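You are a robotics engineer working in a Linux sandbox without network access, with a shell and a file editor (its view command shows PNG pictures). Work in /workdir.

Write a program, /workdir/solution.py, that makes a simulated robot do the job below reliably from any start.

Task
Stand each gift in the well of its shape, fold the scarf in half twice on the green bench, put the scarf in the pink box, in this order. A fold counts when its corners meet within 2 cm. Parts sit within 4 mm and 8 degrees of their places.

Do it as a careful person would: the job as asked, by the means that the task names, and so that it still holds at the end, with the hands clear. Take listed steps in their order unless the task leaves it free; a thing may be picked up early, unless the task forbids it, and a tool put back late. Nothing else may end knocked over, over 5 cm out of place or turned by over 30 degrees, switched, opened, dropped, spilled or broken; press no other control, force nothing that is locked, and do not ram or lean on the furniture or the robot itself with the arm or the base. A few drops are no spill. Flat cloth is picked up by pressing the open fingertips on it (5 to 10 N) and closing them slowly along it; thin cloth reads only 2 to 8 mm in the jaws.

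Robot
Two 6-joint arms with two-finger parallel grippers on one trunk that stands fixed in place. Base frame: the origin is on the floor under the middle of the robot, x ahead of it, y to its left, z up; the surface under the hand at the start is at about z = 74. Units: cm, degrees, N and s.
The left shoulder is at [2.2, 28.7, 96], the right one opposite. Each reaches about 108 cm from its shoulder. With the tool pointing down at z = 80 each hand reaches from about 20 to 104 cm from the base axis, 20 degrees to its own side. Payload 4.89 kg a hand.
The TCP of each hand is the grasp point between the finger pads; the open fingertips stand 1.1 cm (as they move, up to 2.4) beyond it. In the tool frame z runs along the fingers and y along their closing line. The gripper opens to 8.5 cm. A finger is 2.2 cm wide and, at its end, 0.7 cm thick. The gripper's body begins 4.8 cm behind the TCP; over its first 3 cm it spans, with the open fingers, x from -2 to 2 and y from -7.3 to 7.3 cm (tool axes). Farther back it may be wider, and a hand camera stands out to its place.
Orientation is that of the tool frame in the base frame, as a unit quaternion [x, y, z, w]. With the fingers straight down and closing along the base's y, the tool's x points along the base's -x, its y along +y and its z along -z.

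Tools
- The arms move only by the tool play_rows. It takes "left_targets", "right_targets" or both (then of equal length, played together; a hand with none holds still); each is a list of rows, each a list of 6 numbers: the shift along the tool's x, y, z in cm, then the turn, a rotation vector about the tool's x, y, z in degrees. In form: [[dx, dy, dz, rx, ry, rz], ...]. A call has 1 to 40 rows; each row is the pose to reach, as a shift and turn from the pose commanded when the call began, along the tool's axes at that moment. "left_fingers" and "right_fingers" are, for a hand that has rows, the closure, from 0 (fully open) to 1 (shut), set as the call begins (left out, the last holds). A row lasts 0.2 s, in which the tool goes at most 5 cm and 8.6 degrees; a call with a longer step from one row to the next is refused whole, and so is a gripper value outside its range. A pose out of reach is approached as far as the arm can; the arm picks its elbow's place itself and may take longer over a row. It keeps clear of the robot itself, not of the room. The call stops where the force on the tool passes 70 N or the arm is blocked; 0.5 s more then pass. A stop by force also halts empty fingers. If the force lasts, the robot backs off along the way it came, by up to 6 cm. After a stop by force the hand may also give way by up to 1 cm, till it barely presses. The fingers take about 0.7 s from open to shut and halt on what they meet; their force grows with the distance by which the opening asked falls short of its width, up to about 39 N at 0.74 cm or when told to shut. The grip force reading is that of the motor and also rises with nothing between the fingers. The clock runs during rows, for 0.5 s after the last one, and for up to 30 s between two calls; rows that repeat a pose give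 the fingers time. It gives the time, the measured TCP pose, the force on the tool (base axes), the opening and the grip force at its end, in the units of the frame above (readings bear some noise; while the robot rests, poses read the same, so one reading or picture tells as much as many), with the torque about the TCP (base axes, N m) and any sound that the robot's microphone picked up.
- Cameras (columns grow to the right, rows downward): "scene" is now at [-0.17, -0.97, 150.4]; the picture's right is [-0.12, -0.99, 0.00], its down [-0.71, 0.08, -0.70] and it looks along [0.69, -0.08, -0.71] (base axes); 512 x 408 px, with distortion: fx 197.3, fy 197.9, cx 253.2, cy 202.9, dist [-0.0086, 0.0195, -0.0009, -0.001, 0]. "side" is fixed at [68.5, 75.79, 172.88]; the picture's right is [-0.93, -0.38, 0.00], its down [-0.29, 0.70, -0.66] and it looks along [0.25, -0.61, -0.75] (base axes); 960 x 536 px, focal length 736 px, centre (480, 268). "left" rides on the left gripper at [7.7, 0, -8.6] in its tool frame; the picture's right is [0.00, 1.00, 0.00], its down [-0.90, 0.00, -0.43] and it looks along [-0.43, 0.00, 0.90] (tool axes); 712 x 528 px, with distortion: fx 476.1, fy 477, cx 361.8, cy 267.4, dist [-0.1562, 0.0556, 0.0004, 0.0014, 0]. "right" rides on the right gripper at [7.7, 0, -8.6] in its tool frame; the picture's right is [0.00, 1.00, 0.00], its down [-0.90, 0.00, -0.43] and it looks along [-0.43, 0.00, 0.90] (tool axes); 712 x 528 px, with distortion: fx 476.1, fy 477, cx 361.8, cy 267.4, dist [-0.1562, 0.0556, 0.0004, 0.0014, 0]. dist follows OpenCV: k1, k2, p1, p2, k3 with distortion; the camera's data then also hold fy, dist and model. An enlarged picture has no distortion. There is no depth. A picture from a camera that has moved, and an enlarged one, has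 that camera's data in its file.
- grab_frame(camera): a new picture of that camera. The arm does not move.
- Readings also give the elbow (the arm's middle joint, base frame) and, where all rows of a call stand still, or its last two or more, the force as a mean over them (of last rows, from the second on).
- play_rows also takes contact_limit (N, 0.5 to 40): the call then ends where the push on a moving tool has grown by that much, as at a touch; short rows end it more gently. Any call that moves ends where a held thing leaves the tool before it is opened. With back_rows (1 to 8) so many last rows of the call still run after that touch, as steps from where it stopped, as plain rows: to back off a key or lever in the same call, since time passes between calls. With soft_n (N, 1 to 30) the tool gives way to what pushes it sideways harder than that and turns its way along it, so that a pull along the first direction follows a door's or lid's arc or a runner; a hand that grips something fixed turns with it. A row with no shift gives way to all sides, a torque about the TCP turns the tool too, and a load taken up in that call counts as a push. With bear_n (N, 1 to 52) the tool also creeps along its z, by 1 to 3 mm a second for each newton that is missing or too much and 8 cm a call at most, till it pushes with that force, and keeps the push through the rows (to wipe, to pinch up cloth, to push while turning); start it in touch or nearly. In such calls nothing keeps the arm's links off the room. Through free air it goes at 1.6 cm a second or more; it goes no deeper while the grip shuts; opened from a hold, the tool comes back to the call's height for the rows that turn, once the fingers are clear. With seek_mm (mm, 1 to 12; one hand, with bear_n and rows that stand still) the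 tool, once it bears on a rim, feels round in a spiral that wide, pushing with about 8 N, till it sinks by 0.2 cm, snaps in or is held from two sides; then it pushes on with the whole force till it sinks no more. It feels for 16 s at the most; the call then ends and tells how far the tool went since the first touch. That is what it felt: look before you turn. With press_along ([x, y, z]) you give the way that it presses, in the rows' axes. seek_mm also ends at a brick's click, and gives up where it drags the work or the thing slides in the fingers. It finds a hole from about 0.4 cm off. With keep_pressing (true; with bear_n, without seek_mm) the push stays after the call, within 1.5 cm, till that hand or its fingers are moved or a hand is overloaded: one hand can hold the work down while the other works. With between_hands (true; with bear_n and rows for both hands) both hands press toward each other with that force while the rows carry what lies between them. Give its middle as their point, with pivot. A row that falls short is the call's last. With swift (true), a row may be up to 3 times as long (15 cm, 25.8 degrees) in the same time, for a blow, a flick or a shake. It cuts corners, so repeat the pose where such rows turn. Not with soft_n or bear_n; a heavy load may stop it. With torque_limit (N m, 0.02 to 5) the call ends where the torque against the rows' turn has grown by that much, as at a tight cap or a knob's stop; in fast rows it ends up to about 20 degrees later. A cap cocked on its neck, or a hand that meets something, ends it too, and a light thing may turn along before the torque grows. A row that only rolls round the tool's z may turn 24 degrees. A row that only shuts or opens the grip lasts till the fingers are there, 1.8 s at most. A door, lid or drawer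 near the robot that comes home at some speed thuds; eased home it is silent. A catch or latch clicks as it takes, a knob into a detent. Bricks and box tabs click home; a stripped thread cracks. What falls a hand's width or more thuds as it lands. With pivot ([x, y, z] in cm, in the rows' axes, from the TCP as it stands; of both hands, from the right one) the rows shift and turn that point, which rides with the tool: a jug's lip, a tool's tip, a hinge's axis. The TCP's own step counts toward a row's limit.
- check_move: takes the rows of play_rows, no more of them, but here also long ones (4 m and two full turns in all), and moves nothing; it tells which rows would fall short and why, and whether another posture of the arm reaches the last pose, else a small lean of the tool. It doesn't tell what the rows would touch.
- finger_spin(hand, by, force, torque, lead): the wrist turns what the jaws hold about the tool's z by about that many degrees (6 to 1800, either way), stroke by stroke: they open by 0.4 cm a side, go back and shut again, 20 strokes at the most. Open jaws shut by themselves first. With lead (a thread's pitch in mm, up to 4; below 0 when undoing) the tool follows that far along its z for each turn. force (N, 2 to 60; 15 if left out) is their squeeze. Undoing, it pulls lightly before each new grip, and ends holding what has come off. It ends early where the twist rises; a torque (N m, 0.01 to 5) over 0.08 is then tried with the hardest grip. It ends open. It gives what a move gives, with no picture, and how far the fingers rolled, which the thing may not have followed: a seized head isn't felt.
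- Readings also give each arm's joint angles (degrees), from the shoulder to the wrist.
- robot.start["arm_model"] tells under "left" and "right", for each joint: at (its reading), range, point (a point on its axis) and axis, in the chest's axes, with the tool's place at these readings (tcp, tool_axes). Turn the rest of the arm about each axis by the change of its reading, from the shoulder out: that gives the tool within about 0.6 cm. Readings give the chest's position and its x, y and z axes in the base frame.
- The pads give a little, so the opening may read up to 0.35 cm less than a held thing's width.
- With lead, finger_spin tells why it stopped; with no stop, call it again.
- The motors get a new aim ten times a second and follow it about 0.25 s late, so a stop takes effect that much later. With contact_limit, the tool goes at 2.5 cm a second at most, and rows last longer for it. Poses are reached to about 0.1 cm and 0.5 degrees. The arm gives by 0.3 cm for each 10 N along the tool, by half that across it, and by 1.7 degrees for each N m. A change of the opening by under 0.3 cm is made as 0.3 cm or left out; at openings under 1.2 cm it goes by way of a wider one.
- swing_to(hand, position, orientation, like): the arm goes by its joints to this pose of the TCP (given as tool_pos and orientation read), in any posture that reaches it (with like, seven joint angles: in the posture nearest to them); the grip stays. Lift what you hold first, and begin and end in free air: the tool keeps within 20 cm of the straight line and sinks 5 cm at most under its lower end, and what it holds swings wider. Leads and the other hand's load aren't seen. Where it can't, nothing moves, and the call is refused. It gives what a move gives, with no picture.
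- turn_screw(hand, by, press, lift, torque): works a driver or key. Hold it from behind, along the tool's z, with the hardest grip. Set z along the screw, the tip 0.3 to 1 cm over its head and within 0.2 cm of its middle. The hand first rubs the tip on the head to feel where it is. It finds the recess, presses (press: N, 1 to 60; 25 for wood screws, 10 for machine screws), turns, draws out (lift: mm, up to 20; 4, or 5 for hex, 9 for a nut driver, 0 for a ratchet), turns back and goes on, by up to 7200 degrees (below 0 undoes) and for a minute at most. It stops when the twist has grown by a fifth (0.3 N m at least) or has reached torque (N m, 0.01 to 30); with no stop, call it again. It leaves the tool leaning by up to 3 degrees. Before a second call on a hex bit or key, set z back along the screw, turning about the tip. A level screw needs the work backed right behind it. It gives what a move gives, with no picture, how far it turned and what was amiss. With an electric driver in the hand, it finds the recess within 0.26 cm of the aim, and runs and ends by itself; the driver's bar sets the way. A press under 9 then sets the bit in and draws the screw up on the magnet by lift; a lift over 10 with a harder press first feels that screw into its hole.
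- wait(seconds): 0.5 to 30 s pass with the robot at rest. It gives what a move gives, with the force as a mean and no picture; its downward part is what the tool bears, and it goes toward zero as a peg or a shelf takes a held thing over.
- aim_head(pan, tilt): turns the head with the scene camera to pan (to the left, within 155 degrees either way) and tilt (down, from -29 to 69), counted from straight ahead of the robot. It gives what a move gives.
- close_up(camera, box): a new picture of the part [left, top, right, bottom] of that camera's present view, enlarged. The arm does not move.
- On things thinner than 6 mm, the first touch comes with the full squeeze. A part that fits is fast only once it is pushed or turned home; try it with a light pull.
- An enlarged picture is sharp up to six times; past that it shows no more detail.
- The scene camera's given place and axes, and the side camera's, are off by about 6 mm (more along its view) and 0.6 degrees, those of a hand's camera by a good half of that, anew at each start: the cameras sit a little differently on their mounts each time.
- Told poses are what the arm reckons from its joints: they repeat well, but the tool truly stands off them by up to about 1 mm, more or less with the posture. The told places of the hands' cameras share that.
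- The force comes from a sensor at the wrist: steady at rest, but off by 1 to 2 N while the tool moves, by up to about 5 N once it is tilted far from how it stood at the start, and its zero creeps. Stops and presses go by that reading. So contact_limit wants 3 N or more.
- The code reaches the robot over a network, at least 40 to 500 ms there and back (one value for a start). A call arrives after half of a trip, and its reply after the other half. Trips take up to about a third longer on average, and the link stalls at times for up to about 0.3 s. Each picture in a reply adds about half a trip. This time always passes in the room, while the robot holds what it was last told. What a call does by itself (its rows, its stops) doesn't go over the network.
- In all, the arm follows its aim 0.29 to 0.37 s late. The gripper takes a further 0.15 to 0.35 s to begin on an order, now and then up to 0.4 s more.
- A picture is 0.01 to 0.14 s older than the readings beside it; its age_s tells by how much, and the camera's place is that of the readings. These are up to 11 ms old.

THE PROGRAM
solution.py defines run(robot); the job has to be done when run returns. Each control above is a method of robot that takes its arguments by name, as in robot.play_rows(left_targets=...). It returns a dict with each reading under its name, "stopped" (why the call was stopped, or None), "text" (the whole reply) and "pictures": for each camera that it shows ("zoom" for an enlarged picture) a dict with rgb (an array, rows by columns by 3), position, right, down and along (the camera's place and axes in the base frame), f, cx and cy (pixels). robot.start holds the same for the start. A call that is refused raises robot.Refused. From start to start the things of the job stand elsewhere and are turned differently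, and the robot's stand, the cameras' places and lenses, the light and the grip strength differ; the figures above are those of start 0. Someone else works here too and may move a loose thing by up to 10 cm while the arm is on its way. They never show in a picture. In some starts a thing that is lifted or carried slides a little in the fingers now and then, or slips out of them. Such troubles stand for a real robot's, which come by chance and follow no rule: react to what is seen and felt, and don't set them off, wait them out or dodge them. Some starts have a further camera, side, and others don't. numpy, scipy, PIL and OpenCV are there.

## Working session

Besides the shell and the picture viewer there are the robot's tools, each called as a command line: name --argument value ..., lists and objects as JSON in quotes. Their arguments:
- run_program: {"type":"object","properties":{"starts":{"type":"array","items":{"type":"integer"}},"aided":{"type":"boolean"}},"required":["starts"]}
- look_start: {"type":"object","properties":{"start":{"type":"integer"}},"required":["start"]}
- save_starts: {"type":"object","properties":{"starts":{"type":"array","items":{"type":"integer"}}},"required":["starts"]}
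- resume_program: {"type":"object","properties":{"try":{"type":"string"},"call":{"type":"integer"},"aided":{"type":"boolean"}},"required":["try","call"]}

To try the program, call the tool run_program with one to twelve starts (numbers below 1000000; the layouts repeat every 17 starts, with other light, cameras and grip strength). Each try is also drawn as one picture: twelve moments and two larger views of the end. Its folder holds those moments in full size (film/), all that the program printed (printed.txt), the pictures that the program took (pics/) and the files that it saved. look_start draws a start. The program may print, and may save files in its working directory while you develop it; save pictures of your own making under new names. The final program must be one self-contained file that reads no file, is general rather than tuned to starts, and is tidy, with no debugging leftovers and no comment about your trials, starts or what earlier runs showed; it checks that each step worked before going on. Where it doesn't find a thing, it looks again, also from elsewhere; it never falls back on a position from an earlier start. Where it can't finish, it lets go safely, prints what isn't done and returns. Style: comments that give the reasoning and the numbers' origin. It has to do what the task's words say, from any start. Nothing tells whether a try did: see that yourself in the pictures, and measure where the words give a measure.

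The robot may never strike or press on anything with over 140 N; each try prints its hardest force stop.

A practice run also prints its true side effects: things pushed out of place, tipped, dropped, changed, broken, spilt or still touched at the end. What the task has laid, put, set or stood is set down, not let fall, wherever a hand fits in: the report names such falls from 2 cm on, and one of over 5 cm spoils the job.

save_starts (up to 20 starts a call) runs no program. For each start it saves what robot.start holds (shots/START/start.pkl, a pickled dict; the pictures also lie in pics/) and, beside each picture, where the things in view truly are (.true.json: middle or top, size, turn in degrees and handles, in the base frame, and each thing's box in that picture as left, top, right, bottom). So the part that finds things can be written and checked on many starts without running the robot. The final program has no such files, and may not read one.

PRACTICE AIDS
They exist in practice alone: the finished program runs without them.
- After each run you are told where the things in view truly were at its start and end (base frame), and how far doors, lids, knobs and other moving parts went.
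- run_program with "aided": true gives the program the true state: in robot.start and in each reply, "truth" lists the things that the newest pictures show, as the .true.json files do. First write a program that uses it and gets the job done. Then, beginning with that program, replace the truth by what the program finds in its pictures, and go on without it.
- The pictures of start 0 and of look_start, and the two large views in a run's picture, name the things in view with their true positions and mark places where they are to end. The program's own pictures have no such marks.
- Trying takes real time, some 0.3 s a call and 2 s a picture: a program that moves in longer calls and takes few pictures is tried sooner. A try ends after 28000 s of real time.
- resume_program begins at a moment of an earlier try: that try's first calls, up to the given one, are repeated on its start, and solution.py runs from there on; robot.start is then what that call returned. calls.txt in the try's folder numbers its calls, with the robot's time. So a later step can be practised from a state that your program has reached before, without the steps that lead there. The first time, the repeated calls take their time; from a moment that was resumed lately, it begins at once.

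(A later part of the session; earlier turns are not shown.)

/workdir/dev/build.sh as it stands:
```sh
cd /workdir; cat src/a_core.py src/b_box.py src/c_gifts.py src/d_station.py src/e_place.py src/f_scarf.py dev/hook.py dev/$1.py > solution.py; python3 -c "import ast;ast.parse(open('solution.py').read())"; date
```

```bash
cd /workdir; cat src/f_scarf.py
```

```text
# ---------------------------------------------------------------- steps 2 and 3: the scarf
# A pinch from above gathers the cloth and crumples its corners. So the hem to be lifted is first slid out over the
# bench's front edge, where the jaws can take it flat, by its two faces.
# Poses are in the bench's frame: its origin is on that edge, x leads in over the bench, y to the left.

BOTH = ("left", "right")
SCARF = 36.0            # its side, measured in pictures
OVERHANG = 2.4          # so much of it stands out over the edge; it droops by 0.7 cm then, and hangs down from 4 cm on
WORK_Y = 22.5           # turned about its middle, the folded scarf sweeps 20 cm round it and has to clear the box
CELL = 0.15             # of the plan views


class Piece:
    """The scarf as it lies: the smallest rectangle round it, and its two near corners."""

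    def __init__(self, points):
        (x, y), sides, angle = cv2.minAreaRect(points[:, :2].astype(np.float32))
        sides = np.add(sides, CELL)             # the points are the middles of cells
        self.depth, self.width = sides if abs(wrap(angle, 180)) < 45 else sides[::-1]
        self.pose = Pose([x, y, 0], turn("z", wrap(angle, 90)))
        # Ripples bend the hems, so each corner is taken from the 4 cm of hem on either side of it.
        local = self.pose.inv().apply(points)
        self.corners = {}
        for hand, side in SIDE.items():
            inward = np.c_[local[:, 0] + self.depth / 2, self.width / 2 - side * local[:, 1]]
            x, y = (np.median([inward[np.abs(inward[:, 1 - axis] - at) < 0.3, axis].min(initial=9) for at in (1.8, 2.6, 3.4)])
                    for axis in (0, 1))
            self.corners[hand] = self.pose.apply([x - CELL / 2 - self.depth / 2, side * (self.width / 2 - y + CELL / 2), 0])
        across = self.corners["left"] - self.corners["right"]
        self.hem = Pose(self.corners["right"] + across / 2, turn("z", -np.degrees(np.arctan2(across[0], across[1]))))

    def measures(self, depth, width):
        """Corners that miss each other by 2 cm make a fold 1 cm too deep, or 2 cm too wide."""
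        return abs(self.depth - depth) < 1.2 and abs(self.width - width) < 2.0


def jaws_ahead(hand, pitch, toe=0.0):
    """One finger over the other, pitched up from straight down; the camera is outside, the tips toed in."""
    return turn("y", -pitch) * turn("x", -SIDE[hand] * toe) * fingers_down(-90 * SIDE[hand])


def hem_spot(x, y):
    """Where the fingertips shut: level with the cloth, but clear of the bench's edge."""
    return np.array([min(x, -0.3), y, np.interp(x, [-1.1, -0.6], [-0.1, 0.45])])


def pressing(x, y, yaw, lean=0.0):
    """The open fingertips on the cloth at this place."""
    return tips_at([x, y, 0], fingers_down(yaw, lean), FULL_OPENING)


def largest_patch(mask):
    count, labels, stats, _ = cv2.connectedComponentsWithStats(mask.astype(np.uint8))
    return labels == 1 + stats[1:, cv2.CC_STAT_AREA].argmax() if count > 1 else np.zeros(mask.shape, bool)


def border(grid, inside, shown, y):
    """The straight line on which `inside` begins, going down the grid's rows: its x at this y, and its slope."""
    rows, columns = inside.argmax(0), np.arange(inside.shape[1])
    ends = grid[rows, columns][(rows > 0) & shown[rows - 1, columns]]
    if len(ends) > len(columns) / 2:
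        slope, x = theilslopes(ends[:, 0], ends[:, 1] - y, method="joint")[:2]
        if np.median(np.abs(x + slope * (ends[:, 1] - y) - ends[:, 0])) < 0.2:
            return x - (grid[1, 0, 0] - grid[0, 0, 0]) / 2, slope
    return None


class ScarfFolder:
    def __init__(self, station):
        self.station, self.arms = station, station.arms
        self.frame = self.find_edge()

    # ---- looking

    def plan_tints(self, view, grid):
        """The tints at these points against the bench's, and which of the points the picture shows."""
        pixels = view.project(grid)
        tints = tint(sample(view.tones, pixels)) - self.station.bench_tint(view)
        return cv2.GaussianBlur(tints.astype(np.float32), (0, 0), 1), view.shows(pixels) & (pixels[..., 1] < FINGER_ROW)

    def blue_at(self, view, grid):
        """Which of these points of the bench's frame have the scarf's tint, and which the picture shows."""
        tints, shown = self.plan_tints(view, self.frame.apply(grid.reshape(-1, 3)).reshape(grid.shape))
        return shown & (tints[..., 1] > 0.42), shown        # its border and ground have 0.8, white and pink under 0.3

    def find_edge(self):
        """The bench's frame: on the line where the green ends before the box, abreast of the box's left wall."""
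        box = self.station.box
        y = box.apply([0, BOX_SIZE[1] / 2, 0])[1]
        for ahead in (-20, -28, -14):
            place = box.p + [ahead, 8, 0]
            grid = plan_grid(place + [-5, 0, 0], (12, 16), CELL)
            tints, shown = self.plan_tints(self.station.look_at(place, 36, 0), grid)
            line = border(grid, largest_patch(shown & (np.linalg.norm(tints, axis=-1) < 0.13)), shown, y)
            if line:
                note("edge", line[0] + CELL / 2, y, line[1])
                return Pose([line[0], y, self.station.level], turn("z", -np.degrees(np.arctan(line[1]))))
        raise Trouble("the bench's front edge was not found")

    def far_hem(self, x, ys):
        """From over the half-made fold: where the far hem, expected at x, truly lies abreast of each hand."""
        grid = plan_grid(np.array([x, ys["right"] + 4.5, 0.1]), (4, 4.5), CELL / 3)[::-1]
        line = border(grid, *self.blue_at(self.station.look(), grid), ys["right"])
        note("  far hem", x, line)
        x, slope = line or (x, 0.0)
        return {hand: x + np.clip(slope * (y - ys["right"]), -1, 1) for hand, y in ys.items()}

    def measure(self, near, height=0.1):
        """Looks at the scarf, from more places if need be, till all of its outline has been seen."""
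        self.station.park("left")
        grid = plan_grid(np.array([30.0, 10.0, height]), (37.5, 45), CELL)
        box = self.frame.inv() * self.station.box
        known = grid[..., 1] < box.apply([0, INSERT_EDGE - 1, 0])[1]        # the gifts' colours are kept out
        blue = np.zeros(known.shape, bool)
        elsewhere = [np.array([x, y, 0.0]) for x, y in ((15, 25), (40, 25), (10, -10), (45, -10))]
        for _ in range(5):
            seen_blue, shown = self.blue_at(self.station.look_at(self.frame.apply(near + np.array([5, -5, 0])), 46, 24), grid)
            blue |= seen_blue & ~known
            known |= shown
            patch = cv2.morphologyEx(blue.astype(np.uint8), cv2.MORPH_OPEN, np.ones((3, 3)))
            patch = largest_patch(cv2.morphologyEx(patch, cv2.MORPH_CLOSE, np.ones((11, 11))))   # bridges the stripe
            unseen = (cv2.dilate(patch.astype(np.uint8), np.ones((7, 7))) > 0) & ~known
            if patch.sum() * CELL ** 2 < 40:
                near = elsewhere.pop(0) if elsewhere else near
            elif unseen.any():
                near = np.median(grid[unseen], 0)
            else:
                piece = Piece(grid[patch])
                note("  piece", piece.pose.p[:2], round(piece.pose.yaw, 1), round(piece.depth, 2), round(piece.width, 2), "near", piece.corners["left"][:2], piece.corners["right"][:2], "views", _ + 1)
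                peek(self, "true", False)
                return piece
        raise Trouble("the scarf was not found")

    # ---- sliding it over the bench

    def on_bench(self, paths):
        return {hand: [self.frame * pose for pose in path] for hand, path in paths.items()}

    def close_in(self, goals, opening):
        """Brings the hands to these poses, each from its own side, so that the arms keep clear of each other."""
        for hand in sorted(goals, reverse=True):        # the right hand first: it is still over the scarf, looking
            self.station.travel(hand, goals[hand] + [0, 10 * SIDE[hand], 0], opening)
        self.arms.go({hand: [goal] * 2 for hand, goal in goals.items()})

    def hands_off(self):
        """Lifts both hands and parts them again."""
        shifts = {hand: ([0, 0, 3], [-1, 3 * SIDE[hand], 8], [-3, 10 * SIDE[hand], 11]) for hand in BOTH}
        self.arms.go({hand: [self.arms.pose(hand) + shift for shift in shifts[hand]] for hand in BOTH}, step=3)

    def slide(self, grips, way, spread=0.0):
        """Presses the open fingertips on the scarf and takes it along `way`, a list of its poses.

        `grips` are the hands' poses in the scarf's own frame; `spread` moves them apart to draw it smooth.
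        """
        self.close_in({hand: self.frame * way[0] * grip + 10 * UP for hand, grip in grips.items()}, FULL_OPENING)
        self.arms.go(self.on_bench({hand: [way[0] * grip + 1.6 * UP] * 2 for hand, grip in grips.items()}), step=3)
        paths = {}
        for hand, grip in grips.items():
            self.arms.touch(hand, 3.0)
            grip = grip.at_height(self.arms.pose(hand).p[2] - self.frame.p[2]) + [0, SIDE[hand] * spread, 0]
            paths[hand] = [pose * grip for pose in way[1:]]
        stopped = self.arms.move(self.on_bench(paths), step=1.5, bear_n=5)
        note("  slid", stopped, [(self.arms.now[h + "_wrist_force"], self.arms.pose(h).p - (self.frame * paths[h][-1]).p) for h in paths])
        self.hands_off()

    def line_up(self, piece, grips, spread=0.0):
        """Slides the scarf till its near corners stand out over the edge. Returns how it lies then.

        `grips(outward)` gives the hands' poses from the middle of the near hem.
        """
        goal = Pose([-OVERHANG, WORK_Y, 0])
        for attempt in range(5):
            if all(abs(corner[0] + OVERHANG) < 0.5 for corner in piece.corners.values()) and abs(piece.hem.p[1] - WORK_Y) < 2:
                if attempt or not spread:
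                    return piece
            self.slide(grips(piece.hem.p[0] > -OVERHANG - 1), [piece.hem, goal], spread)
            piece = self.measure(goal.p + [piece.depth / 2, 0, 0])
        raise Trouble("the scarf could not be lined up with the bench's edge")

    def quarter_turn(self, piece, grips, xs):
        """Turns the piece clockwise till its right side hangs over the edge; its middle passes through `xs` meanwhile."""
        shares = np.linspace(0, 1, 11)
        xs = np.interp(shares, np.linspace(0, 1, len(xs) + 2), [piece.pose.p[0], *xs, piece.width / 2 - OVERHANG])
        ys = np.interp(shares, [0, 0.3], [piece.pose.p[1], WORK_Y])
        self.slide(grips, [Pose([x, y, 0], turn("z", piece.pose.yaw * (1 - share) - 90 * share))
                           for x, y, share in zip(xs, ys, shares)])
        turned = {hand: Pose([piece.width / 2, 0, 0], turn("z", -90)) * grip for hand, grip in grips.items()}
        return self.measure(np.array([piece.width / 2, WORK_Y, 0])), lambda outward: turned

    # ---- lifting it

    def take_hem(self, spots, rotation):
        """Shuts each hand on the overhanging cloth, its fingertips at its spot. Tells whether all caught it.

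        `rotation(hand, pitch)` is how the hand is turned.
        """
        def at(back, up, pitch):
            return {hand: self.frame * tips_at(spot + [-back, 0, up], rotation(hand, pitch)) for hand, spot in spots.items()}

        self.close_in(at(1, 14, 25), 7.25)
        # At 56 degrees the lower finger comes up under the drooping hem; at more, the left wrist may meet the trunk.
        self.arms.go({hand: [pose] * 2 for hand, pose in at(0.5, 3, 49).items()})
        self.arms.go({hand: [pose] * 2 for hand, pose in at(0, 0, 56).items()}, step=1.5)
        for opening in (2.5, 0.0):
            self.arms.move({hand: [self.arms.pose(hand)] * 4 for hand in spots}, opening=opening)
        note("  hem", [(self.arms.opening(h), self.arms.now[h + "_wrist_force"], self.arms.pose(h).p - at(0, 0, 56)[h].p) for h in spots])
        peek(self, "gripped")
        if all(0.06 < self.arms.opening(hand) < 1.0 for hand in spots):         # cloth reads 0.15, nothing 0
            return True
        self.arms.set_jaws(spots, 7.25)
        self.arms.go({hand: [at(0.5, 3, 49)[hand], at(1, 14, 25)[hand] + [0, 10 * SIDE[hand], 0]] for hand in spots})
        return False

    def bring_to_grip(self, piece, grips, spread, spots, rotation):
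        """Lines the piece up and takes its hem at `spots(piece)`; where the jaws miss it, looks and tries again."""
        for _ in range(3):
            piece = self.line_up(piece, grips, spread)
            if self.take_hem(spots(piece), rotation):
                return spots(piece)
            piece = self.measure(piece.pose.p)
        raise Trouble("the jaws did not catch the scarf's hem")

    def fold(self, piece, grips, spread, bite, toe):
        """Lays the near corners on the far ones. `bite` is how much of them goes into the jaws."""
        def inside_corners(piece):
            return {hand: hem_spot(x + bite, y - 1.6 * SIDE[hand]) for hand, (x, y, _) in piece.corners.items()}

        spots = self.bring_to_grip(piece, grips, spread, inside_corners, lambda hand, pitch: jaws_ahead(hand, pitch, toe))
        ys = {hand: spots[hand][1] for hand in BOTH}

        def at(hand, x, z, pitch):
            return self.frame * tips_at([x, ys[hand], z], jaws_ahead(hand, pitch, toe))

        # Drawn out taut, the scarf slides toward the robot till its middle lies some 2.3 cm in from the edge.
        out = (-12.5, 6.5)
        expected = SCARF - bite - np.hypot(*out) - 0.25         # the last is its sag
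        self.arms.go({hand: [at(hand, -3.2, 1.2, 42)] + [at(hand, *out, 18)] * 2 for hand in BOTH}, step=1.5)
        # The way over, from the crease: x, z and pitch. It leaves the cloth 3 cm of slack, so that the crease lags behind
        # its place; the last, level stroke draws it there and takes the slack out.
        rise = ((-13.3, 8.0, 18), (-9.1, 11.6, 18), (-3.8, 13.5, 18), (2.0, 13.5, 16), (2.0, 13.5, 16))
        fall = ((7.0, 11.7, 10), (11.2, 8.6, 5), (14.0, 4.8, 0), (15.5, 1.8, -5), (17.3, 0.9, -5), (17.3, 0.9, -5))
        self.arms.go({hand: [at(hand, expected - SCARF / 2 + x, z, pitch) for x, z, pitch in rise] for hand in BOTH}, step=2)
        far = self.far_hem(expected, ys)
        peek(self, "top", False)
        self.arms.go({hand: [at(hand, far[hand] - SCARF / 2 + x, z, pitch) for x, z, pitch in fall] for hand in BOTH}, step=2)
        peek(self, "over")
        self.arms.move({hand: [self.arms.pose(hand)] * 4 for hand in BOTH}, opening=FULL_OPENING)
        self.hands_off()
        return self.measure(np.array([11, WORK_Y, 0]))

    # ---- the three steps

    def first_fold(self):
        def grips(outward):         # cloth that is pushed ahead of the fingers ripples, so they hold its leading side
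            return {hand: pressing(4.5 if outward else SCARF - 4.5, 11.5 * SIDE[hand], 0) for hand in BOTH}

        piece = self.fold(self.measure(np.array([18.0, 25.0, 0.0])), grips, 0.45, 1.35, 0)
        if not piece.measures(SCARF / 2, SCARF):
            raise Trouble("the corners of the first fold do not meet")
        return piece

    def second_fold(self, piece):
        ends = {"left": pressing(0, 11, 0), "right": pressing(0, -13, 90)}      # at 20 cm apart the wrists would meet
        piece = self.fold(*self.quarter_turn(piece, ends, (16.3, 18.4, 18.8, 18.0)), 0, 1.6, 15)
        if not piece.measures(SCARF / 2, SCARF / 2):
            raise Trouble("the corners of the second fold do not meet")
        return piece

    def pack(self, piece):
        """Takes all four layers near their open corner and lays the scarf in the box, far corner first."""
        grips = {"left": tips_at([0, 6.0, 0], turn("x", -22) * fingers_down(-75), FULL_OPENING), "right": pressing(0, -4.4, 90, 22)}
        piece, grips = self.quarter_turn(piece, grips, (11.8, 10.6, 9.0))
        note("TURNED", self.arms.now["clock"], self.station.robot.n)
        start = self.bring_to_grip(piece, grips, 0, lambda piece: {"right": hem_spot(-0.3, piece.corners["right"][1] + 3.2)},
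                                   lambda hand, pitch: jaws_ahead("left", pitch))["right"]

        # Hanging from there, the scarf runs away from the fingers at 32 degrees to its side. It is bent about the
        # level line across that way, so that it neither twists nor fans out.
        def hung(point, bend, yaw=0):
            bent = Rotation.from_rotvec(bend * heading(32 + 90), degrees=True) * jaws_ahead("left", 90)
            return tips_at(point, turn("z", yaw) * bent)

        lift = [hung(start + along * heading(32) + up * UP, bend)
                for along, up, bend in ((0.5, 4, 40), (4.5, 12, 70), (7, 19, 85), (7, 24, 85))]
        self.arms.go(self.on_bench({"right": lift}), step=2)
        peek(self, "hang")
        box, end = self.station.box, COMPARTMENT + [4.3, -6.5, 0]
        lay = [box * hung(end + along * heading(32 + 90) + up * UP, bend, 90)
               for along, up, bend in ((28, 24, 85), (26, 20, 85), (19, 16, 80), (12, 10, 75), (5, 4.5, 70))]
        last = [box * tips_at(end + shift, turn("z", 90) * jaws_ahead("left", pitch))
                for shift, pitch in (([0, 0, 1.6], 22), ([0, -1.5, 5], 20), ([0, -2, 14], 10))]
        self.arms.go({"right": lay[:2]}, step=2.5, swing=6)
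        self.arms.go({"right": lay[2:] + last[:1]}, step=1.5)
        peek(self, "laid")
        self.arms.move({"right": last[:1] * 4}, opening=3.8)
        self.arms.go({"right": last[1:]}, step=2)
        return self.measure(self.frame.inv().apply(box.apply(COMPARTMENT)), BOX_FLOOR + 0.3)

    def run(self):
        piece = self.first_fold()
        note("FOLD 1", self.arms.now["clock"], self.station.robot.n)
        piece = self.second_fold(piece)
        note("FOLD 2", self.arms.now["clock"], self.station.robot.n)
        self.pack(piece)
        note("DONE", self.arms.now["clock"])
```

```bash
cd /workdir; cat src/b_box.py src/c_gifts.py src/d_station.py
```

```text
# ---------------------------------------------------------------- the pink box
# Its frame stands on the bench under its middle, with y along its length, away from the wells.
# All sizes were measured in pictures from several sides.

BOX_SIZE = (24.5, 36.7)
BOX_RIM, BOX_FLOOR, INSERT_TOP, WELL_FLOOR = 3.0, 0.4, 2.2, 1.2     # heights over the bench
INSERT_EDGE = -6.0                                                  # the insert fills the box up to this y
COMPARTMENT = np.array([0.0, 6.0, BOX_FLOOR])                       # middle of the rest, 24 cm square
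WELLS = {   # middle and rim; each rim stands 1.2 mm off its gift
    "locket box": ((-8.7, -9.36), oval(3.04, 4.44)),
    "scarf ring": ((-2.9, -9.36), oval(2.44, 2.44)),
    "pill box": ((2.9, -9.36), oval(3.44, 3.44)),
    "ring box": ((8.7, -9.36), rectangle(3.84, 3.84)),
    "brooch box": ((-5.8, -14.76), oval(4.27, 4.27, 6)),
    "lipstick case": ((0.0, -14.76), rectangle(2.34, 2.34)),
    "scent bottle": ((5.8, -14.76), rectangle(2.04, 4.04)),
}
BENCH_GREEN, BOX_PINK, INSERT_CREAM, WELL_SHADE = (80, 110, 85), (210, 170, 170), (190, 178, 155), (125, 116, 100)


def brightness_and_tint(tones):
    """Tints count double: unlike brightness, they do not change in the shade of an arm."""
    mean = tones.mean(-1, keepdims=True)
    return (0.5 * mean + 2.0 * (tones - mean)).astype(np.float32)


def box_drawing(pitch):
    """The box from above, with a strip of bench round it."""
    grid = plan_grid(np.zeros(3), np.array(BOX_SIZE) / 2 + 2.5, pitch)
    drawing = np.full(grid.shape, BENCH_GREEN, np.uint8)

    def paint(outline, colour):
        corners = (outline - grid[0, 0, :2])[:, ::-1] / pitch
        cv2.fillPoly(drawing, [np.int32(corners * 16)], colour, cv2.LINE_AA, 4)

    paint(rectangle(*BOX_SIZE), BOX_PINK)
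    paint(rectangle(23.8, 12.0) + [0, INSERT_EDGE - 6.0], INSERT_CREAM)
    for middle, rim in WELLS.values():
        paint(rim + middle, WELL_SHADE)
    return brightness_and_tint(np.log(drawing + 8.0))


def match_box(view, middle, half, pitch, yaws):
    """Slides and turns the drawing over the picture. Returns the best pose and its correlation."""
    drawing = box_drawing(pitch)
    tones = brightness_and_tint(view.tones)
    level = plan_grid(np.zeros(3), np.add(half, np.array(drawing.shape[:2]) * pitch / 2), pitch)
    best = (-1.0, None)
    for yaw in yaws:
        grid = turn("z", yaw).apply(level.reshape(-1, 3)).reshape(level.shape) + middle
        scores = cv2.matchTemplate(sample(tones, view.project(grid + INSERT_TOP * UP)), drawing, cv2.TM_CCOEFF_NORMED)
        _, score, _, (column, row) = cv2.minMaxLoc(scores)
        if score > best[0]:
            best = (score, Pose(grid[row + len(drawing) // 2, column + drawing.shape[1] // 2], turn("z", yaw)))
    return best[1], best[0]


def fit_wells(pictures, box, mount, names, calibrate=False):
    """Lays the rims of these wells on the pictures' edges.

    With `calibrate` the camera's mount is fitted as well, which takes views from several sides.
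    Returns the box, the mount and the share of the rims that was found in its place.
    """
    rims = [along_outline(WELLS[name][1] + WELLS[name][0], INSERT_TOP, 0.3) for name in names]
    points, along = (np.vstack(part) for part in zip(*rims))

    def unpack(x):
        return Pose(box.p + [x[0], x[1], 0], turn("z", x[2]) * box.r), x[3:] if calibrate else mount

    def misses(x):
        pose, guess = unpack(x)
        off = [((View(picture, guess).project(pose.apply(points)) - found) * normals).sum(1)[clear]
               for picture, (found, normals, clear) in zip(pictures, edges)]
        return np.concatenate(off + [x * 0.5])      # a weak pull to the told values fixes what no view shows

    x = np.r_[0.0, 0.0, 0.0, mount if calibrate else []]
    for reach in (0.7, 0.45, 0.25, 0.12, 0.08):
        pose, guess = unpack(x)
        edges = []
        for view in (View(picture, guess) for picture in pictures):
            pixels, normals = edge_normals(view, pose.apply(points), pose.r.apply(along))
            scale = view.focal[0] / np.linalg.norm(pose.apply(points).mean(0) - view.origin)
            # Seen from above these normals point into the well, which is darker than the insert's top.
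            found, step = strongest_step(view, pixels, normals, max(2, round(reach * scale)), lambda d: -d.mean(-1))
            edges.append((found, normals, step > 0.025))
        fit = least_squares(misses, x, loss="cauchy", f_scale=max(0.5, 4 * reach))
        x = fit.x
    return (*unpack(x), (np.abs(fit.fun[:-len(x)]) < 1.2).sum() / (len(points) * len(pictures)))


# ---------------------------------------------------------------- the gifts

class Gift:
    """A prism with bevelled ends. Its frame is in the middle of its foot, turned as it stands in its well."""

    def __init__(self, name, colour, outline, size, body, bevel, period, grips, grip_height=1.2, circle=None):
        self.name, self.tint, self.period = name, np.array(colour), period
        self.grips, self.grip_height = grips, grip_height
        self.height = circle[1] if circle else body
        levels = [(0.1, 0.0), (0.0, 0.15), (0.0, body - bevel), (bevel, body)]
        self.rings = np.array([[[x, y, z] for x, y in outline(*np.subtract(size, 2 * inset))] for inset, z in levels])
        self.circle = np.c_[oval(circle[0], circle[0]), [circle[1]] * 16] if circle else np.zeros((0, 3))
        self.hull = np.vstack([along_outline(outline(*size), z, 0.4)[0] for z in (0.0, body / 2, body)] + [self.circle])
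        self.middle = np.array([0.0, 0.0, body / 2])

    def in_well(self):
        """The part of it that shows over the insert."""
        part = copy.copy(self)
        part.rings = np.maximum(self.rings, [-np.inf, -np.inf, INSERT_TOP - WELL_FLOOR])
        return part

    def edges(self, pose, view):
        """Points on the edges that this view shows, and the edges' directions."""
        corners = pose.apply(self.rings.reshape(-1, 3))
        contour = corners[cv2.convexHull(view.project(corners).astype(np.float32), returnPoints=False)[:, 0]]
        shoulder, up = pose.apply(self.rings[2]), pose.r.apply(UP)
        lines = [np.stack([loop, np.roll(loop, -1, 0)], 1) for loop in (contour, shoulder, pose.apply(self.circle))]
        facing = (np.cross(lines[1][:, 1] - shoulder, up) * (view.origin - shoulder)).sum(1) > 0
        lines = np.vstack([lines[0], lines[1][facing], lines[2][:len(lines[2]) * int(up @ (view.origin - pose.p) > 0)]])
        steps = lines[:, 1] - lines[:, 0]
        ends = np.cumsum(np.linalg.norm(np.cross(steps, unit(view.origin - pose.p)), axis=1))
        place = np.interp((np.arange(70) + 0.5) / 70 * ends[-1], np.r_[0, ends], np.arange(len(ends) + 1))
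        line = place.astype(int)
        return lines[line, 0] + steps[line] * (place - line)[:, None], unit(steps[line])


WHITE = np.array([0.17, 0.14])     # tints are taken against the bench's
FINGER_ROW = 340                    # from this row down, the fingers stand in a hand's picture
ANY_WAY = range(0, 180, 15)
GIFTS = [   # period: the turn after which it looks the same; grips: (width, directions in which the jaws may close)
    Gift("ring box", (1.1, 0.2), lambda x, y: rectangle(x, y, 0.3), (3.6, 3.6), 3.0, 0.25, 90, [(3.6, (0, 90))]),
    Gift("pill box", (0.25, -0.1), oval, (3.2, 3.2), 2.4, 0.15, 0, [(3.2, ANY_WAY)]),
    Gift("scarf ring", (0.15, 0.1), oval, (2.2, 2.2), 2.4, 0.05, 0, [(2.2, ANY_WAY)], circle=(1.36, 2.4)),
    Gift("locket box", (-0.15, 0.9), oval, (2.8, 4.2), 2.6, 0.35, 180, [(2.8, (0,)), (4.2, (90,))]),
    Gift("brooch box", (-0.65, -0.3), lambda x, y: oval(x, y, 6), (4.0, 4.0), 2.7, 0.3, 60, [(3.46, (0, 60, 120))]),
    Gift("scent bottle", (0.8, 0.3), lambda x, y: rectangle(x, y, 0.3), (1.8, 3.8), 3.25, 0.25, 180, [(1.8, (0,)), (3.8, (90,))],
         circle=(1.1, 4.3)),
    Gift("lipstick case", (0.1, 0.05), lambda x, y: rectangle(x, y, 0.15), (2.1, 2.1), 6.4, 0.1, 90, [(2.1, (0, 90))], 3.3),
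]


def edge_support(view, points, along, shifts, slack):
    """For each shift of these edges: how much of them lies on steps in tone that run their way, from 0 to 1."""
    normals = edge_normals(view, points, along)[1]
    normals *= max(1.3, slack * view.focal[0] / np.linalg.norm(points[0] - view.origin))
    pixels = view.project(points + shifts[:, None])
    across, lengthwise = (np.linalg.norm(sample(view.tones, pixels + way) - sample(view.tones, pixels - way), axis=-1)
                          for way in (normals, normals[:, ::-1] * [1, -1]))
    support = np.maximum(across - lengthwise, 0) / (across + lengthwise + 0.1)      # 0.1 is well over the grain
    return (support * view.shows(pixels)).mean(1)


def fit_gift(view, gift, pose, ways, axis, swing):
    """Searches from coarse to fine for the pose in which the gift's edges lie best on the picture's.

    It is shifted by up to each of `ways` and turned by up to `swing` about `axis`. Returns the pose and its support.
    """
    ways, turn_step = np.array(ways, float), 10.0
    count = max(2, round(np.linalg.norm(ways, axis=1).max() / 0.15))
    for _ in range(3):
        shifts = np.array(list(itertools.product(np.linspace(-1, 1, 2 * count + 1), repeat=len(ways)))) @ ways
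        middle, best = pose.apply(gift.middle), (-1.0, None)
        for angle in np.arange(-round(swing / turn_step), round(swing / turn_step) + 1) * turn_step:
            turned = Pose(middle, Rotation.from_rotvec(angle * np.array(axis), degrees=True) * pose.r) * Pose(-gift.middle)
            support = edge_support(view, *gift.edges(turned, view), shifts, 0.6 * np.linalg.norm(ways, axis=1).max() / count)
            if support.max() > best[0]:
                best = (support.max(), turned + shifts[support.argmax()])
        pose, ways, count = best[1], ways / count, 3
        swing, turn_step = min(swing, turn_step * 0.67), turn_step / 3
    return pose, best[0]


def tint(tones):
    return tones[..., [0, 2]] - tones[..., [1]]


def tint_error(view, gift, pose, bench_tint):
    """How far the gift's tint is from its own, which glare may wash out by two thirds toward that of white."""
    outline = view.project(pose.apply(gift.hull))
    inside = outline.mean(0) + np.multiply.outer([0.5, 0.8], outline - outline.mean(0))
    seen = np.median(tint(sample(view.tones, inside)).reshape(-1, 2), 0) - bench_tint
    return min(np.linalg.norm(seen - WHITE - share * (gift.tint - WHITE)) for share in np.linspace(0.33, 1, 9))


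def odd_spots(view, grid):
    """The places of a plan grid, 0.25 cm fine, where something of a gift's size stands out from its surroundings."""
    pixels = view.project(grid)
    looks = sample(brightness_and_tint(view.tones), pixels)
    looks = np.clip((looks - np.median(looks, (0, 1))) * 50 + 128, 0, 255).astype(np.uint8)
    odd = np.linalg.norm(looks.astype(np.float32) - cv2.medianBlur(looks, 45), axis=-1) / 50
    odd = cv2.GaussianBlur(np.minimum(odd, 0.5), (0, 0), 3.5)
    peaks = (odd == cv2.dilate(odd, np.ones((15, 15)))) & (odd > 0.15)
    return grid[peaks & view.shows(pixels, 15) & (pixels[..., 1] < FINGER_ROW)]


def hand_clearance(pose, opening, points):
    """The least distance from the gripper to these points."""
    local = pose.inv().apply(points)
    behind = tip_length(opening) - local[:, 2]
    half_x = np.interp(behind, [0, 3.5, 5, 7.2, 9], [1.1, 1.2, 1.5, 2.0, 3.8])
    half_y = opening / 2 + np.interp(behind, [0, 1.3, 3.7, 5.5, 9], [0.8, 1.0, 2.2, 3.2, 3.4])
    gaps = np.c_[np.abs(local[:, 0]) - half_x, np.abs(local[:, 1]) - half_y, -behind]
    return np.linalg.norm(np.maximum(gaps, 0), axis=1).min()


# ---------------------------------------------------------------- the bench

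class Station:
    """The robot at its bench. All measuring is done with the right hand's camera, calibrated on the box."""

    def __init__(self, robot):
        self.robot, self.arms = robot, Arms(robot)
        self.camera_in_hand = self.arms.pose("right").inv() * View(robot.start["pictures"]["right"]).told
        self.mount = np.zeros(6)
        self.level = 74.0           # the bench's height as told, until it has been touched
        self.box = None

    def look(self):
        return View(self.robot.grab_frame(camera="right")["pictures"]["right"], self.mount)

    def hand_in(self, view):
        """The right hand's pose at the moment of this picture."""
        return view.told * self.camera_in_hand.inv()

    def travel(self, hand, goal, opening=None):
        """Takes an empty hand there, over the tops of all things: the tallest stands 7.6 cm high, in its well."""
        here = self.arms.pose(hand)
        safe = self.level + 8.6 + tip_length(0)
        if here.p[2] < safe - 0.3:
            self.arms.go({hand: [here.at_height(safe)] * 2}, step=3)
        self.arms.go({hand: [goal.at_height(max(goal.p[2], safe))] + [goal] * 3}, opening=opening)

    def look_at(self, point, height, slant):
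        """A picture with this point in its middle; where the arm is too short, from nearer its shoulder."""
        inward = np.sign(-42 - point[1])        # the right arm stands at y = -42
        for more, aside in ((0, 0), (8, 0), (8, 8), (16, 8), (16, 16), (24, 16), (32, 20)):
            slopes = np.tan(np.radians([min(slant + more, 55), aside]))
            pose = camera_at(point + height * np.array([-slopes[0], inward * slopes[1], 1]), 0, min(slant + more, 55))
            if self.arms.reaches("right", [pose]):
                self.travel("right", pose, FULL_OPENING)
                return self.look()
        raise Trouble(f"there is no view of {np.round(point)}")

    def park(self, hand):
        self.travel(hand, Pose([48, 48 * SIDE[hand], self.level + 28], fingers_down()), FULL_OPENING)

    def spot_box(self):
        """Finds the box to about 2 cm with the head's camera, and looks round if it is not in the first picture."""
        picture = self.robot.start["pictures"]["scene"]
        for pan in (0, -30, 30, None):
            box, match = match_box(View(picture), [85, 0, self.level], (45, 60), 1.0, range(0, 360, 8))
            if match > 0.5:
                return box
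            if pan is not None:
                self.park("left")
                self.park("right")
                self.robot.aim_head(pan=pan, tilt=45)
                picture = self.robot.grab_frame(camera="scene")["pictures"]["scene"]
        raise Trouble("the pink box was not found")

    def sight_box(self, near):
        """Finds the box to a few millimetres with the hand's camera. Returns it and the picture."""
        for height, reach in ((36, 12), (44, 20)):
            view = self.look_at(near.apply([-3, -6, 0]), height, 8)
            box, match = match_box(view, near.p, (reach, reach), 0.4, near.yaw + np.arange(-24, 25, 2))
            if match > 0.45:
                return box, view
        raise Trouble("the hand's camera does not show the pink box")

    def survey(self):
        """Feels for the bench's height, then fits the box and the camera's mount to views of the wells from three sides."""
        box = self.spot_box()
        self.park("left")
        box, view = self.sight_box(box)
        self.travel("right", tips_at(box.apply(COMPARTMENT + [-5, 0, 1.5]), fingers_down(), FULL_OPENING))
        self.arms.touch("right", 3.5)
        self.level = self.arms.pose("right").p[2] - tip_length(FULL_OPENING) - BOX_FLOOR
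        box, pictures = box.at_height(self.level), [view.picture]
        for yaw, place in ((90, [-1, -15.5, 15]), (0, [-5, -12, 15]), (-90, [-4, -8.5, 15])):
            self.travel("right", Pose(box.apply(place), fingers_down(yaw)))
            pictures.append(self.look().picture)
        self.box, self.mount, found = fit_wells(pictures, box, self.mount, list(WELLS), calibrate=True)
        note("cal", self.box.p, self.box.yaw, self.mount, found, self.level)
        if found < 0.5:
            raise Trouble("the wells were not made out")

    def bench_tint(self, view):
        """The bench's tint in this picture: the commonest one among the greenish."""
        tints = tint(view.tones[:FINGER_ROW:4, ::4]).reshape(-1, 2)
        green = tints[tints.sum(1) <= np.percentile(tints.sum(1), 30)]
        return np.median(green, 0)
```

```bash
cd /workdir; cat src/e_place.py dev/hook.py dev/g2.py dev/g3.py dev/g4.py dev/g6.py
```

```text
# ---------------------------------------------------------------- step 1: the gifts go into their wells

HAND = "right"
LEVEL_WAYS = np.array([[1.0, 0, 0], [0, 1.0, 0]])
SURE = 0.42         # edge support; from near, a gift gets 0.5 or more and any other gift's shape under 0.4
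LOOKOUTS = [(-13, 8), (-8, -30), (-17, -12), (6, -34), (-10, 34), (4, 0), (-10, -55), (18, -20), (14, 30)]  # box's frame


class GiftPlacer:
    def __init__(self, station):
        self.station, self.arms = station, station.arms
        self.loose = {}             # gift: where it was last seen
        self.first_seen = {}
        self.seated = []

    def well(self, gift):
        return self.station.box * Pose([*WELLS[gift.name][0], WELL_FLOOR])

    def surface_under(self, point):
        """The height of what a gift would stand on here; None on the box's walls."""
        local = self.station.box.inv().apply(point)
        beyond_wall = (np.abs(local[:2]) - np.array(BOX_SIZE) / 2).max()
        if abs(beyond_wall) < 0.9:
            return None
        return self.station.level + (0 if beyond_wall > 0 else INSERT_TOP if local[1] < INSERT_EDGE else BOX_FLOOR)

    def obstacles(self, but):
        """Points on the box's rim and on the other gifts."""
        box = self.station.box
        points = [box.apply(along_outline(rectangle(*np.subtract(BOX_SIZE, wall)), BOX_RIM, 0.5)[0]) for wall in (0, 0.5)]
        stands = {**self.loose, **{gift: self.well(gift) for gift in self.seated}}
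        return np.vstack(points + [pose.apply(gift.hull) for gift, pose in stands.items() if gift is not but])

    # ---- finding

    def sightings(self, view, around):
        """Tries each gift that is still out at each odd spot of the picture: (score, gift, pose)."""
        bench_tint = self.station.bench_tint(view)
        for spot in odd_spots(view, plan_grid(around + 2 * UP, (22, 32), 0.25)):
            level = self.surface_under(spot)
            if level is None or any(np.linalg.norm((self.well(gift).p - spot)[:2]) < 3 for gift in self.seated):
                continue
            for gift in GIFTS:
                if gift not in self.seated:
                    pose, support = fit_gift(view, gift, Pose(spot).at_height(level), 1.5 * LEVEL_WAYS, UP, gift.period / 2)
                    score = support - 0.5 * max(0, tint_error(view, gift, pose, bench_tint) - 0.1)
                    if score > SURE and self.surface_under(pose.p) == level:
                        yield score, gift, pose

    def search(self, last_seen):
        """Looks where the missing gifts were last, then all over the bench, till each is found."""
        places = [pose.at_height(self.station.level).p for pose in last_seen]
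        places += [self.station.box.apply([x, y, 0]) for x, y in LOOKOUTS]
        known, found = dict(self.loose), []
        for place in places:
            if len(self.loose) + len(self.seated) == len(GIFTS):
                return
            try:
                found += self.sightings(self.station.look_at(place + [4, 0, 0], 36, 20), place)
            except Trouble:
                continue
            self.loose = dict(known)
            for score, gift, pose in sorted(found, key=lambda sighting: -sighting[0]):
                if gift not in self.loose and all(np.linalg.norm(pose.p - other.p) > 2.5 for other in self.loose.values()):
                    self.loose[gift] = pose
                    if len(known) + len(self.seated): note("  found", gift.name, pose.p, round(score, 2), err(gift, pose))

    # ---- planning

    def grip_poses(self, gift, stand, width, ways, lean, spare, obstacles):
        """The hand's poses round a gift that stands there, roomiest first: (room, pose)."""
        tips = stand.p + (gift.grip_height + 1.1 * np.sin(np.radians(lean))) * UP       # a finger is 2.2 cm wide
        poses = [tips_at(tips, fingers_down(wrap(stand.yaw + way - 90, 180), lean), width) for way in ways]
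        rated = [(min(hand_clearance(pose, width + spare, obstacles), 0.8), pose) for pose in poses]
        return sorted(rated, key=lambda entry: abs(wrap(entry[1].yaw - 180)) / 1000 - entry[0])

    def grips(self, gift):
        """The ways to take a gift to its well, best first: (merit, width, pose at the bench, pose at the well)."""
        obstacles, options = self.obstacles(gift), []
        for rank, (width, ways) in enumerate(gift.grips):
            for lean in (0, 16):        # leaning, the hand reaches 4 cm farther
                room, pick = self.grip_poses(gift, self.loose[gift], width, ways, lean, 1.4, obstacles)[0]
                for room_there, put in self.grip_poses(gift, self.well(gift), width, ways, lean, 0.8, obstacles)[:3]:
                    options.append((min(room, room_there + 0.3, 0.6) - 0.35 * rank - 0.005 * lean, width, pick, put))
        return sorted(options, key=lambda option: -option[0])

    def best_grip(self, gift):
        for _, width, pick, put in self.grips(gift):
            if self.arms.reaches(HAND, [put + [2, 0, 6]]) and self.arms.reaches(HAND, [pick + [1, 0, 6]]):
                return width, pick, put
        raise Trouble(f"the {gift.name} or its well is out of reach")

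    def route(self, gift, start, goal):
        """The foot's way from start to goal: as low as things allow, so that a gift that slips has not far to fall."""
        box, level = self.station.box, self.station.level
        lid = box.apply(plan_grid(BOX_RIM * UP, np.array(BOX_SIZE) / 2 - 1, 2.0).reshape(-1, 3))
        obstacles = np.vstack([self.obstacles(gift), lid])
        shares = np.linspace(0, 1, max(3, int(np.linalg.norm(goal - start) / 1.2)))[:, None]
        routes = []
        for bulge in (0, 3, -3, 6, -6, 10, -10):
            way = start + shares * (goal - start) + bulge * np.sin(np.pi * shares) * unit(np.cross(goal - start, UP))
            # The gift and the fingers round it take up 3.8 cm to each side; 1.3 cm leaves room for a slide in the jaws.
            over = obstacles[:, 2] + 1.3 - np.maximum(cdist(way[:, :2], obstacles[:, :2]) - 3.8, 0)
            way[:, 2] = np.maximum(over.max(1), level + 1.5)
            if way[:, 0].min() > min(start[0], goal[0]) - 0.5:          # never out toward the bench's edge
                routes.append((way[:, 2].mean() + way[:, 2].max() + 0.05 * abs(bulge), way))
        return min(routes, key=lambda route: route[0])[1]

    # ---- handling

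    def approach(self, gift):
        """Hovers over the gift and makes sure of its place. Returns the grip."""
        for _ in range(3):
            width, pick, put = self.best_grip(gift)
            self.station.travel(HAND, pick.at_height(self.station.level + 10), width + 1.4)
            view, was = self.station.look(), self.loose.pop(gift)
            pose, support = fit_gift(view, gift, was, 1.5 * LEVEL_WAYS, UP, gift.period / 2)
            note("  hover", gift.name, round(support, 2), pose.p - was.p, err(gift, pose))
            if support < SURE:
                raise Trouble(f"the {gift.name} is not where it was seen")
            self.loose[gift] = pose
            self.first_seen.setdefault(gift, pose)
            if np.linalg.norm(pose.p - was.p) < 0.8:
                break
        return self.best_grip(gift)

    def pick_up(self, gift, width, pick):
        """Grips the gift. Returns its pose in the hand, as the camera sees it."""
        self.arms.go({HAND: [pick.at_height(self.arms.pose(HAND).p[2])] * 2}, opening=width + 1.4)
        stand = self.loose.pop(gift)
        if self.arms.move({HAND: [pick]}, step=1, contact_limit=6):
            raise Trouble(f"the fingers met something on their way round the {gift.name}")
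        self.arms.settle(HAND, pick)
        self.arms.set_jaws([HAND], width - 1.2)         # 0.74 cm short of its width gives the full grip
        view = self.station.look()
        hand = self.station.hand_in(view)
        # The jaws centre and square it better than the camera could tell; only its place along them is left to see.
        held = pick.inv() * stand
        pose, support = fit_gift(view, gift, (hand * held).at_height(stand.p[2]), [0.8 * heading(hand.yaw)], UP, 0)
        held = hand.inv() * pose
        note("  grip", self.arms.opening(HAND), round(support, 2), held.p, err(gift, pose))
        if not -0.4 < self.arms.opening(HAND) - width < 0.25:
            raise Trouble(f"the jaws do not read the width of the {gift.name}")
        return held

    def carry(self, gift, held, put):
        """Takes the gift to over the place where it stands when the hand is at `put`."""
        here = self.arms.pose(HAND)
        way = self.route(gift, (here * held).p, (put * held).p)
        twist = (put.r * here.r.inv()).as_rotvec()
        poses = []
        for point, share in zip(way, np.linspace(0, 1, len(way))):
            rotation = Rotation.from_rotvec(twist * share) * here.r
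            poses.append(Pose(point - rotation.apply(held.p), rotation))
        self.arms.go({HAND: poses[:1] * 3 + poses + poses[-1:] * 2}, step=2)

    def slid(self, gift, held):
        """The gift's pose in the hand now; one that slides does so downward, as its weight pulls it."""
        view = self.station.look()
        hand = self.station.hand_in(view)
        pose, support = fit_gift(view, gift, hand * held + -0.6 * UP, [0.9 * UP], UP, 0)
        drop = (hand * held).p[2] - pose.p[2]
        note("  slid", round(drop, 2), round(support, 2), err(gift, pose))
        return hand.inv() * pose if drop > 0.2 else held

    def lower_into(self, put):
        """Lowers the gift; if it lands on the rim, 1 cm high, tries again a little to each side. Tells if it went in."""
        ahead, aside = heading(put.yaw), heading(put.yaw + 90)
        for x, y in ((0, 0), (0.13, 0), (-0.13, 0), (0, 0.12), (0, -0.12), (0.28, 0), (-0.28, 0), (0.45, 0), (-0.45, 0)):
            aim = put + (x * ahead + y * aside)
            above = aim + 1.5 * UP
            self.arms.go({HAND: [self.arms.pose(HAND).at_height(above.p[2]), above, above]}, step=1)
            self.arms.settle(HAND, above)
            stopped = self.arms.move({HAND: [aim + -0.8 * UP]}, step=0.2, contact_limit=4)
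            note("  in", x, y, bool(stopped), self.arms.pose(HAND).p - put.p, self.arms.now["right_wrist_force"])
            if self.arms.pose(HAND).p[2] < put.p[2] + 0.5:
                return True
        return False

    def put_back(self, gift, held):
        """Sets the gift down where it first stood; there it rights itself for a new grip."""
        here = self.arms.pose(HAND)
        put = here + (self.first_seen[gift].p - (here * held).p)
        self.carry(gift, held, put)
        self.arms.move({HAND: [put + -1.0 * UP]}, step=0.3, contact_limit=4)

    def let_go(self):
        """Opens the jaws a little and draws them straight up."""
        self.arms.set_jaws([HAND], min(self.arms.opening(HAND) + 0.8, FULL_OPENING))
        here = self.arms.pose(HAND)
        top = here.at_height(max(here.p[2], self.station.level + 10.5))
        self.arms.move({HAND: [here + 1.5 * UP, top, top, top]}, step=2)

    def sits_in_well(self, view, gift):
        """On the rim it would stand 1 cm higher, which the slanting camera sees as a shift of half that."""
        well = self.well(gift)
        pose, support = fit_gift(view, gift.in_well(), well, LEVEL_WAYS, UP, 20 if gift.period else 0)
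        note("  sits", gift.name, round(support, 2), pose.p - well.p, round(pose.yaw - well.yaw, 1), err(gift, pose))
        return support > SURE - 0.05 and np.linalg.norm(pose.p - well.p) < 0.35

    def place(self, gift):
        width, pick, put = self.approach(gift)
        note(gift.name, "t", self.arms.now["clock"], width, round(wrap(pick.yaw - 180)), round(wrap(put.yaw - 180)))
        held = self.pick_up(gift, width, pick)
        well, yaw = self.well(gift), (put * held).yaw
        well = Pose(well.p, turn("z", yaw - (wrap(yaw - well.yaw, gift.period) if gift.period else 0)))
        self.carry(gift, held, well * held.inv())
        held = self.slid(gift, held)
        if not self.lower_into(well * held.inv()):
            self.put_back(gift, held)
            raise Trouble(f"the {gift.name} did not go into its well")
        self.let_go()
        if not self.sits_in_well(self.station.look(), gift):
            raise Trouble(f"the {gift.name} does not sit in its well")
        self.seated.append(gift)

    def run(self):
        last_seen = []
        for _ in range(len(GIFTS) + 8):
            self.search(last_seen)
            if not self.loose:
                break
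            # The list's order puts the tall ones last; one that is hemmed in waits till its neighbours are gone.
            gift = max(filter(self.loose.get, GIFTS), key=lambda gift: min(self.grips(gift)[0][0], 0.4))
            try:
                self.place(gift)
            except Trouble as trouble:
                note("TROUBLE", trouble)
                last_seen = [self.arms.pose(HAND)]
                self.loose.pop(gift, None)
                self.let_go()
        note("END", self.arms.now["clock"], [gift.name for gift in GIFTS if gift not in self.seated])


# ======================= development only
import pickle as _pk, builtins as _b
_log=open('log.txt','w')
def note(*a): _b.print(*a,file=_log,flush=True)
np.set_printoptions(precision=2,suppress=True,linewidth=200)
REC=None
def err(gift,pose):
    t=REC.truth.get(gift.name)
    if not t: return ''
    e=pose.apply([0,0,gift.height/2])-t['centre']
    return 'err %s tilt %s%s'%(e,t.get('tilt'),'' if gift.name in REC.seen else ' (old)')
class Rec:
    def __init__(s,robot):
        global REC; REC=s
        s.r=robot; s.start=robot.start; s.Refused=robot.Refused; s.n=0; s.truth={t['name']:t for t in robot.start.get('truth',[]) if 'top' not in t}; s.seen={}; s.last=robot.start; s.k=0; s.job=None
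    def __getattr__(s,name):
        f=getattr(s.r,name)
        def g(**kw):
            rep=f(**kw); s.n+=1
            if 'right_tool_pos' in rep and name!='check_move':
                s.last=rep
                if rep['stopped'] and 'as much as was asked' not in rep['stopped']: note('   STOP call',s.n,rep['clock'],rep['stopped'])
                x=[l for l in rep['text'].split('\n') if 'sound' in l or 'hear' in l or 'thud' in l]
                if x: note('   SOUND',s.n,x)
            if rep.get('pictures'):
                s.seen={t['name']:t for t in rep.get('truth',[]) if 'top' not in t}
                for n,t in s.seen.items():
                    o=s.truth.get(n)
                    if o and 'centre' in t and np.linalg.norm(np.subtract(o['centre'],t['centre']))>.6 and n in WELLS and t.get('foot_top_z',[99])[0]<74.1: note('   MOVED',n,o['centre'],t['centre'],t.get('tilt'),'call',s.n,'pic',s.k)
                s.truth.update(s.seen)
                p=dict(list(rep['pictures'].values())[0]); p['rgb']=cv2.imencode('.png',p['rgb'][...,::-1])[1]
                import sys; fr=sys._getframe(1); chain=[]
                while fr and len(chain)<6: chain.append(fr.f_code.co_name); fr=fr.f_back
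                j=s.job; b=getattr(j,'box',None)
                _pk.dump({'pic':p,'truth':rep.get('truth'),'call':s.n,'tag':' '.join(c for c in chain if c not in('look','look_at','run')),'last':{k:v for k,v in s.last.items() if k not in('pictures','truth','arm_model')},
                          'mount':getattr(j,'mount',None),'bench':getattr(j,'level',None),'box':b and (b.p,b.yaw)},open('p%03d.pkl'%s.k,'wb')); s.k+=1
            return rep
        return g
def peek(F,tag,shoot=True):
    if 'truth' not in REC.start: return
    if shoot: REC.grab_frame(camera='scene')
    t=REC.seen.get('scarf')
    if not t: note('    ',tag,'not seen'); return
    c=F.frame.inv().apply(t['own_corners']); d=cdist(c,c)[np.triu_indices(4,1)]
    note('    ',tag,np.round(c,1).tolist(),'d',np.round(d,1).tolist(),'top',round(t.get('top_z',0)-F.frame.p[2],1))
def restore(robot,run):
    import glob,re
    R=Rec(robot); R.start.setdefault('truth',[]); S=Station.__new__(Station); R.job=S; S.robot=R; S.arms=Arms(R)
    d=_pk.load(open(sorted(glob.glob(f'/workdir/runs/{run}/p[0-9]*.pkl'))[-1],'rb')); S.mount=d['mount']; S.level=d['bench']; S.box=Pose(d['box'][0],turn('z',d['box'][1]))
    F=ScarfFolder.__new__(ScarfFolder); F.station=S; F.arms=S.arms
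    e=[l for l in open(f'/workdir/runs/{run}/log.txt') if l.startswith('edge')][-1]; note(e.strip()); x,y,sl=map(float,e.split()[1:4]); F.frame=Pose([x-CELL/2,y,S.level],turn('z',-np.degrees(np.arctan(sl))))
    return R,S,F
def run(robot):
    R=Rec(robot); S=Station(R); R.job=S; S.survey(); GiftPlacer(S).run()
def run(robot):
    R=Rec(robot); S=Station(R); R.job=S; S.survey(); GiftPlacer(S).run()
    try: ScarfFolder(S).run()
    except Trouble as e: note('TROUBLE',e,R.n); R.grab_frame(camera='scene')
def run(robot):
    R=Rec(robot); S=Station(R); R.job=S; S.survey()
    try: ScarfFolder(S).run()
    except Trouble as e: note('TROUBLE',e,R.n); R.grab_frame(camera='scene')
def run(robot):
    R=Rec(robot); S=Station(R); R.job=S; A=S.arms
    F=ScarfFolder.__new__(ScarfFolder); F.station=S; F.arms=A; F.frame=Pose([62.55,-5.1,74])
    S.park('left'); S.look_at(np.array([95,15,74.]),46,24)
    ends = {hand: Pose(r=turn("z",-90))*tips_at([0, 10 * SIDE[hand], 0], fingers_down(45 - 45 * SIDE[hand]), FULL_OPENING) for hand in BOTH}
    P=Pose([16.85,22.6,0],turn('z',.5))
    def say(t): note(t,[A.pose(h).p for h in BOTH],[l for l in A.now['text'].split('\n') if 'reach' in l or 'stop' in l])
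    F.close_in({h:F.frame*P*g+10*UP for h,g in ends.items()},FULL_OPENING); say('in')
    A.go(F.on_bench({h:[P*g+1.6*UP]*2 for h,g in ends.items()})); say('down')
    for h in BOTH:
        A.move({h:[A.pose(h)+-2.5*UP]},step=.3,contact_limit=3.5); say(h)
    F.hands_off(); say('off')
```

```bash
cd /workdir; sh dev/build.sh g3; ls runs | tail -5; nproc; free -g
```

```text
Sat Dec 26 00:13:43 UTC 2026
032_start1706
033_start1706
034_start2
035_start1718
035_start1723
2
               total        used        free      shared  buff/cache   available
Mem:               3           0           3           0           0           3
Swap:              0           0           0
```

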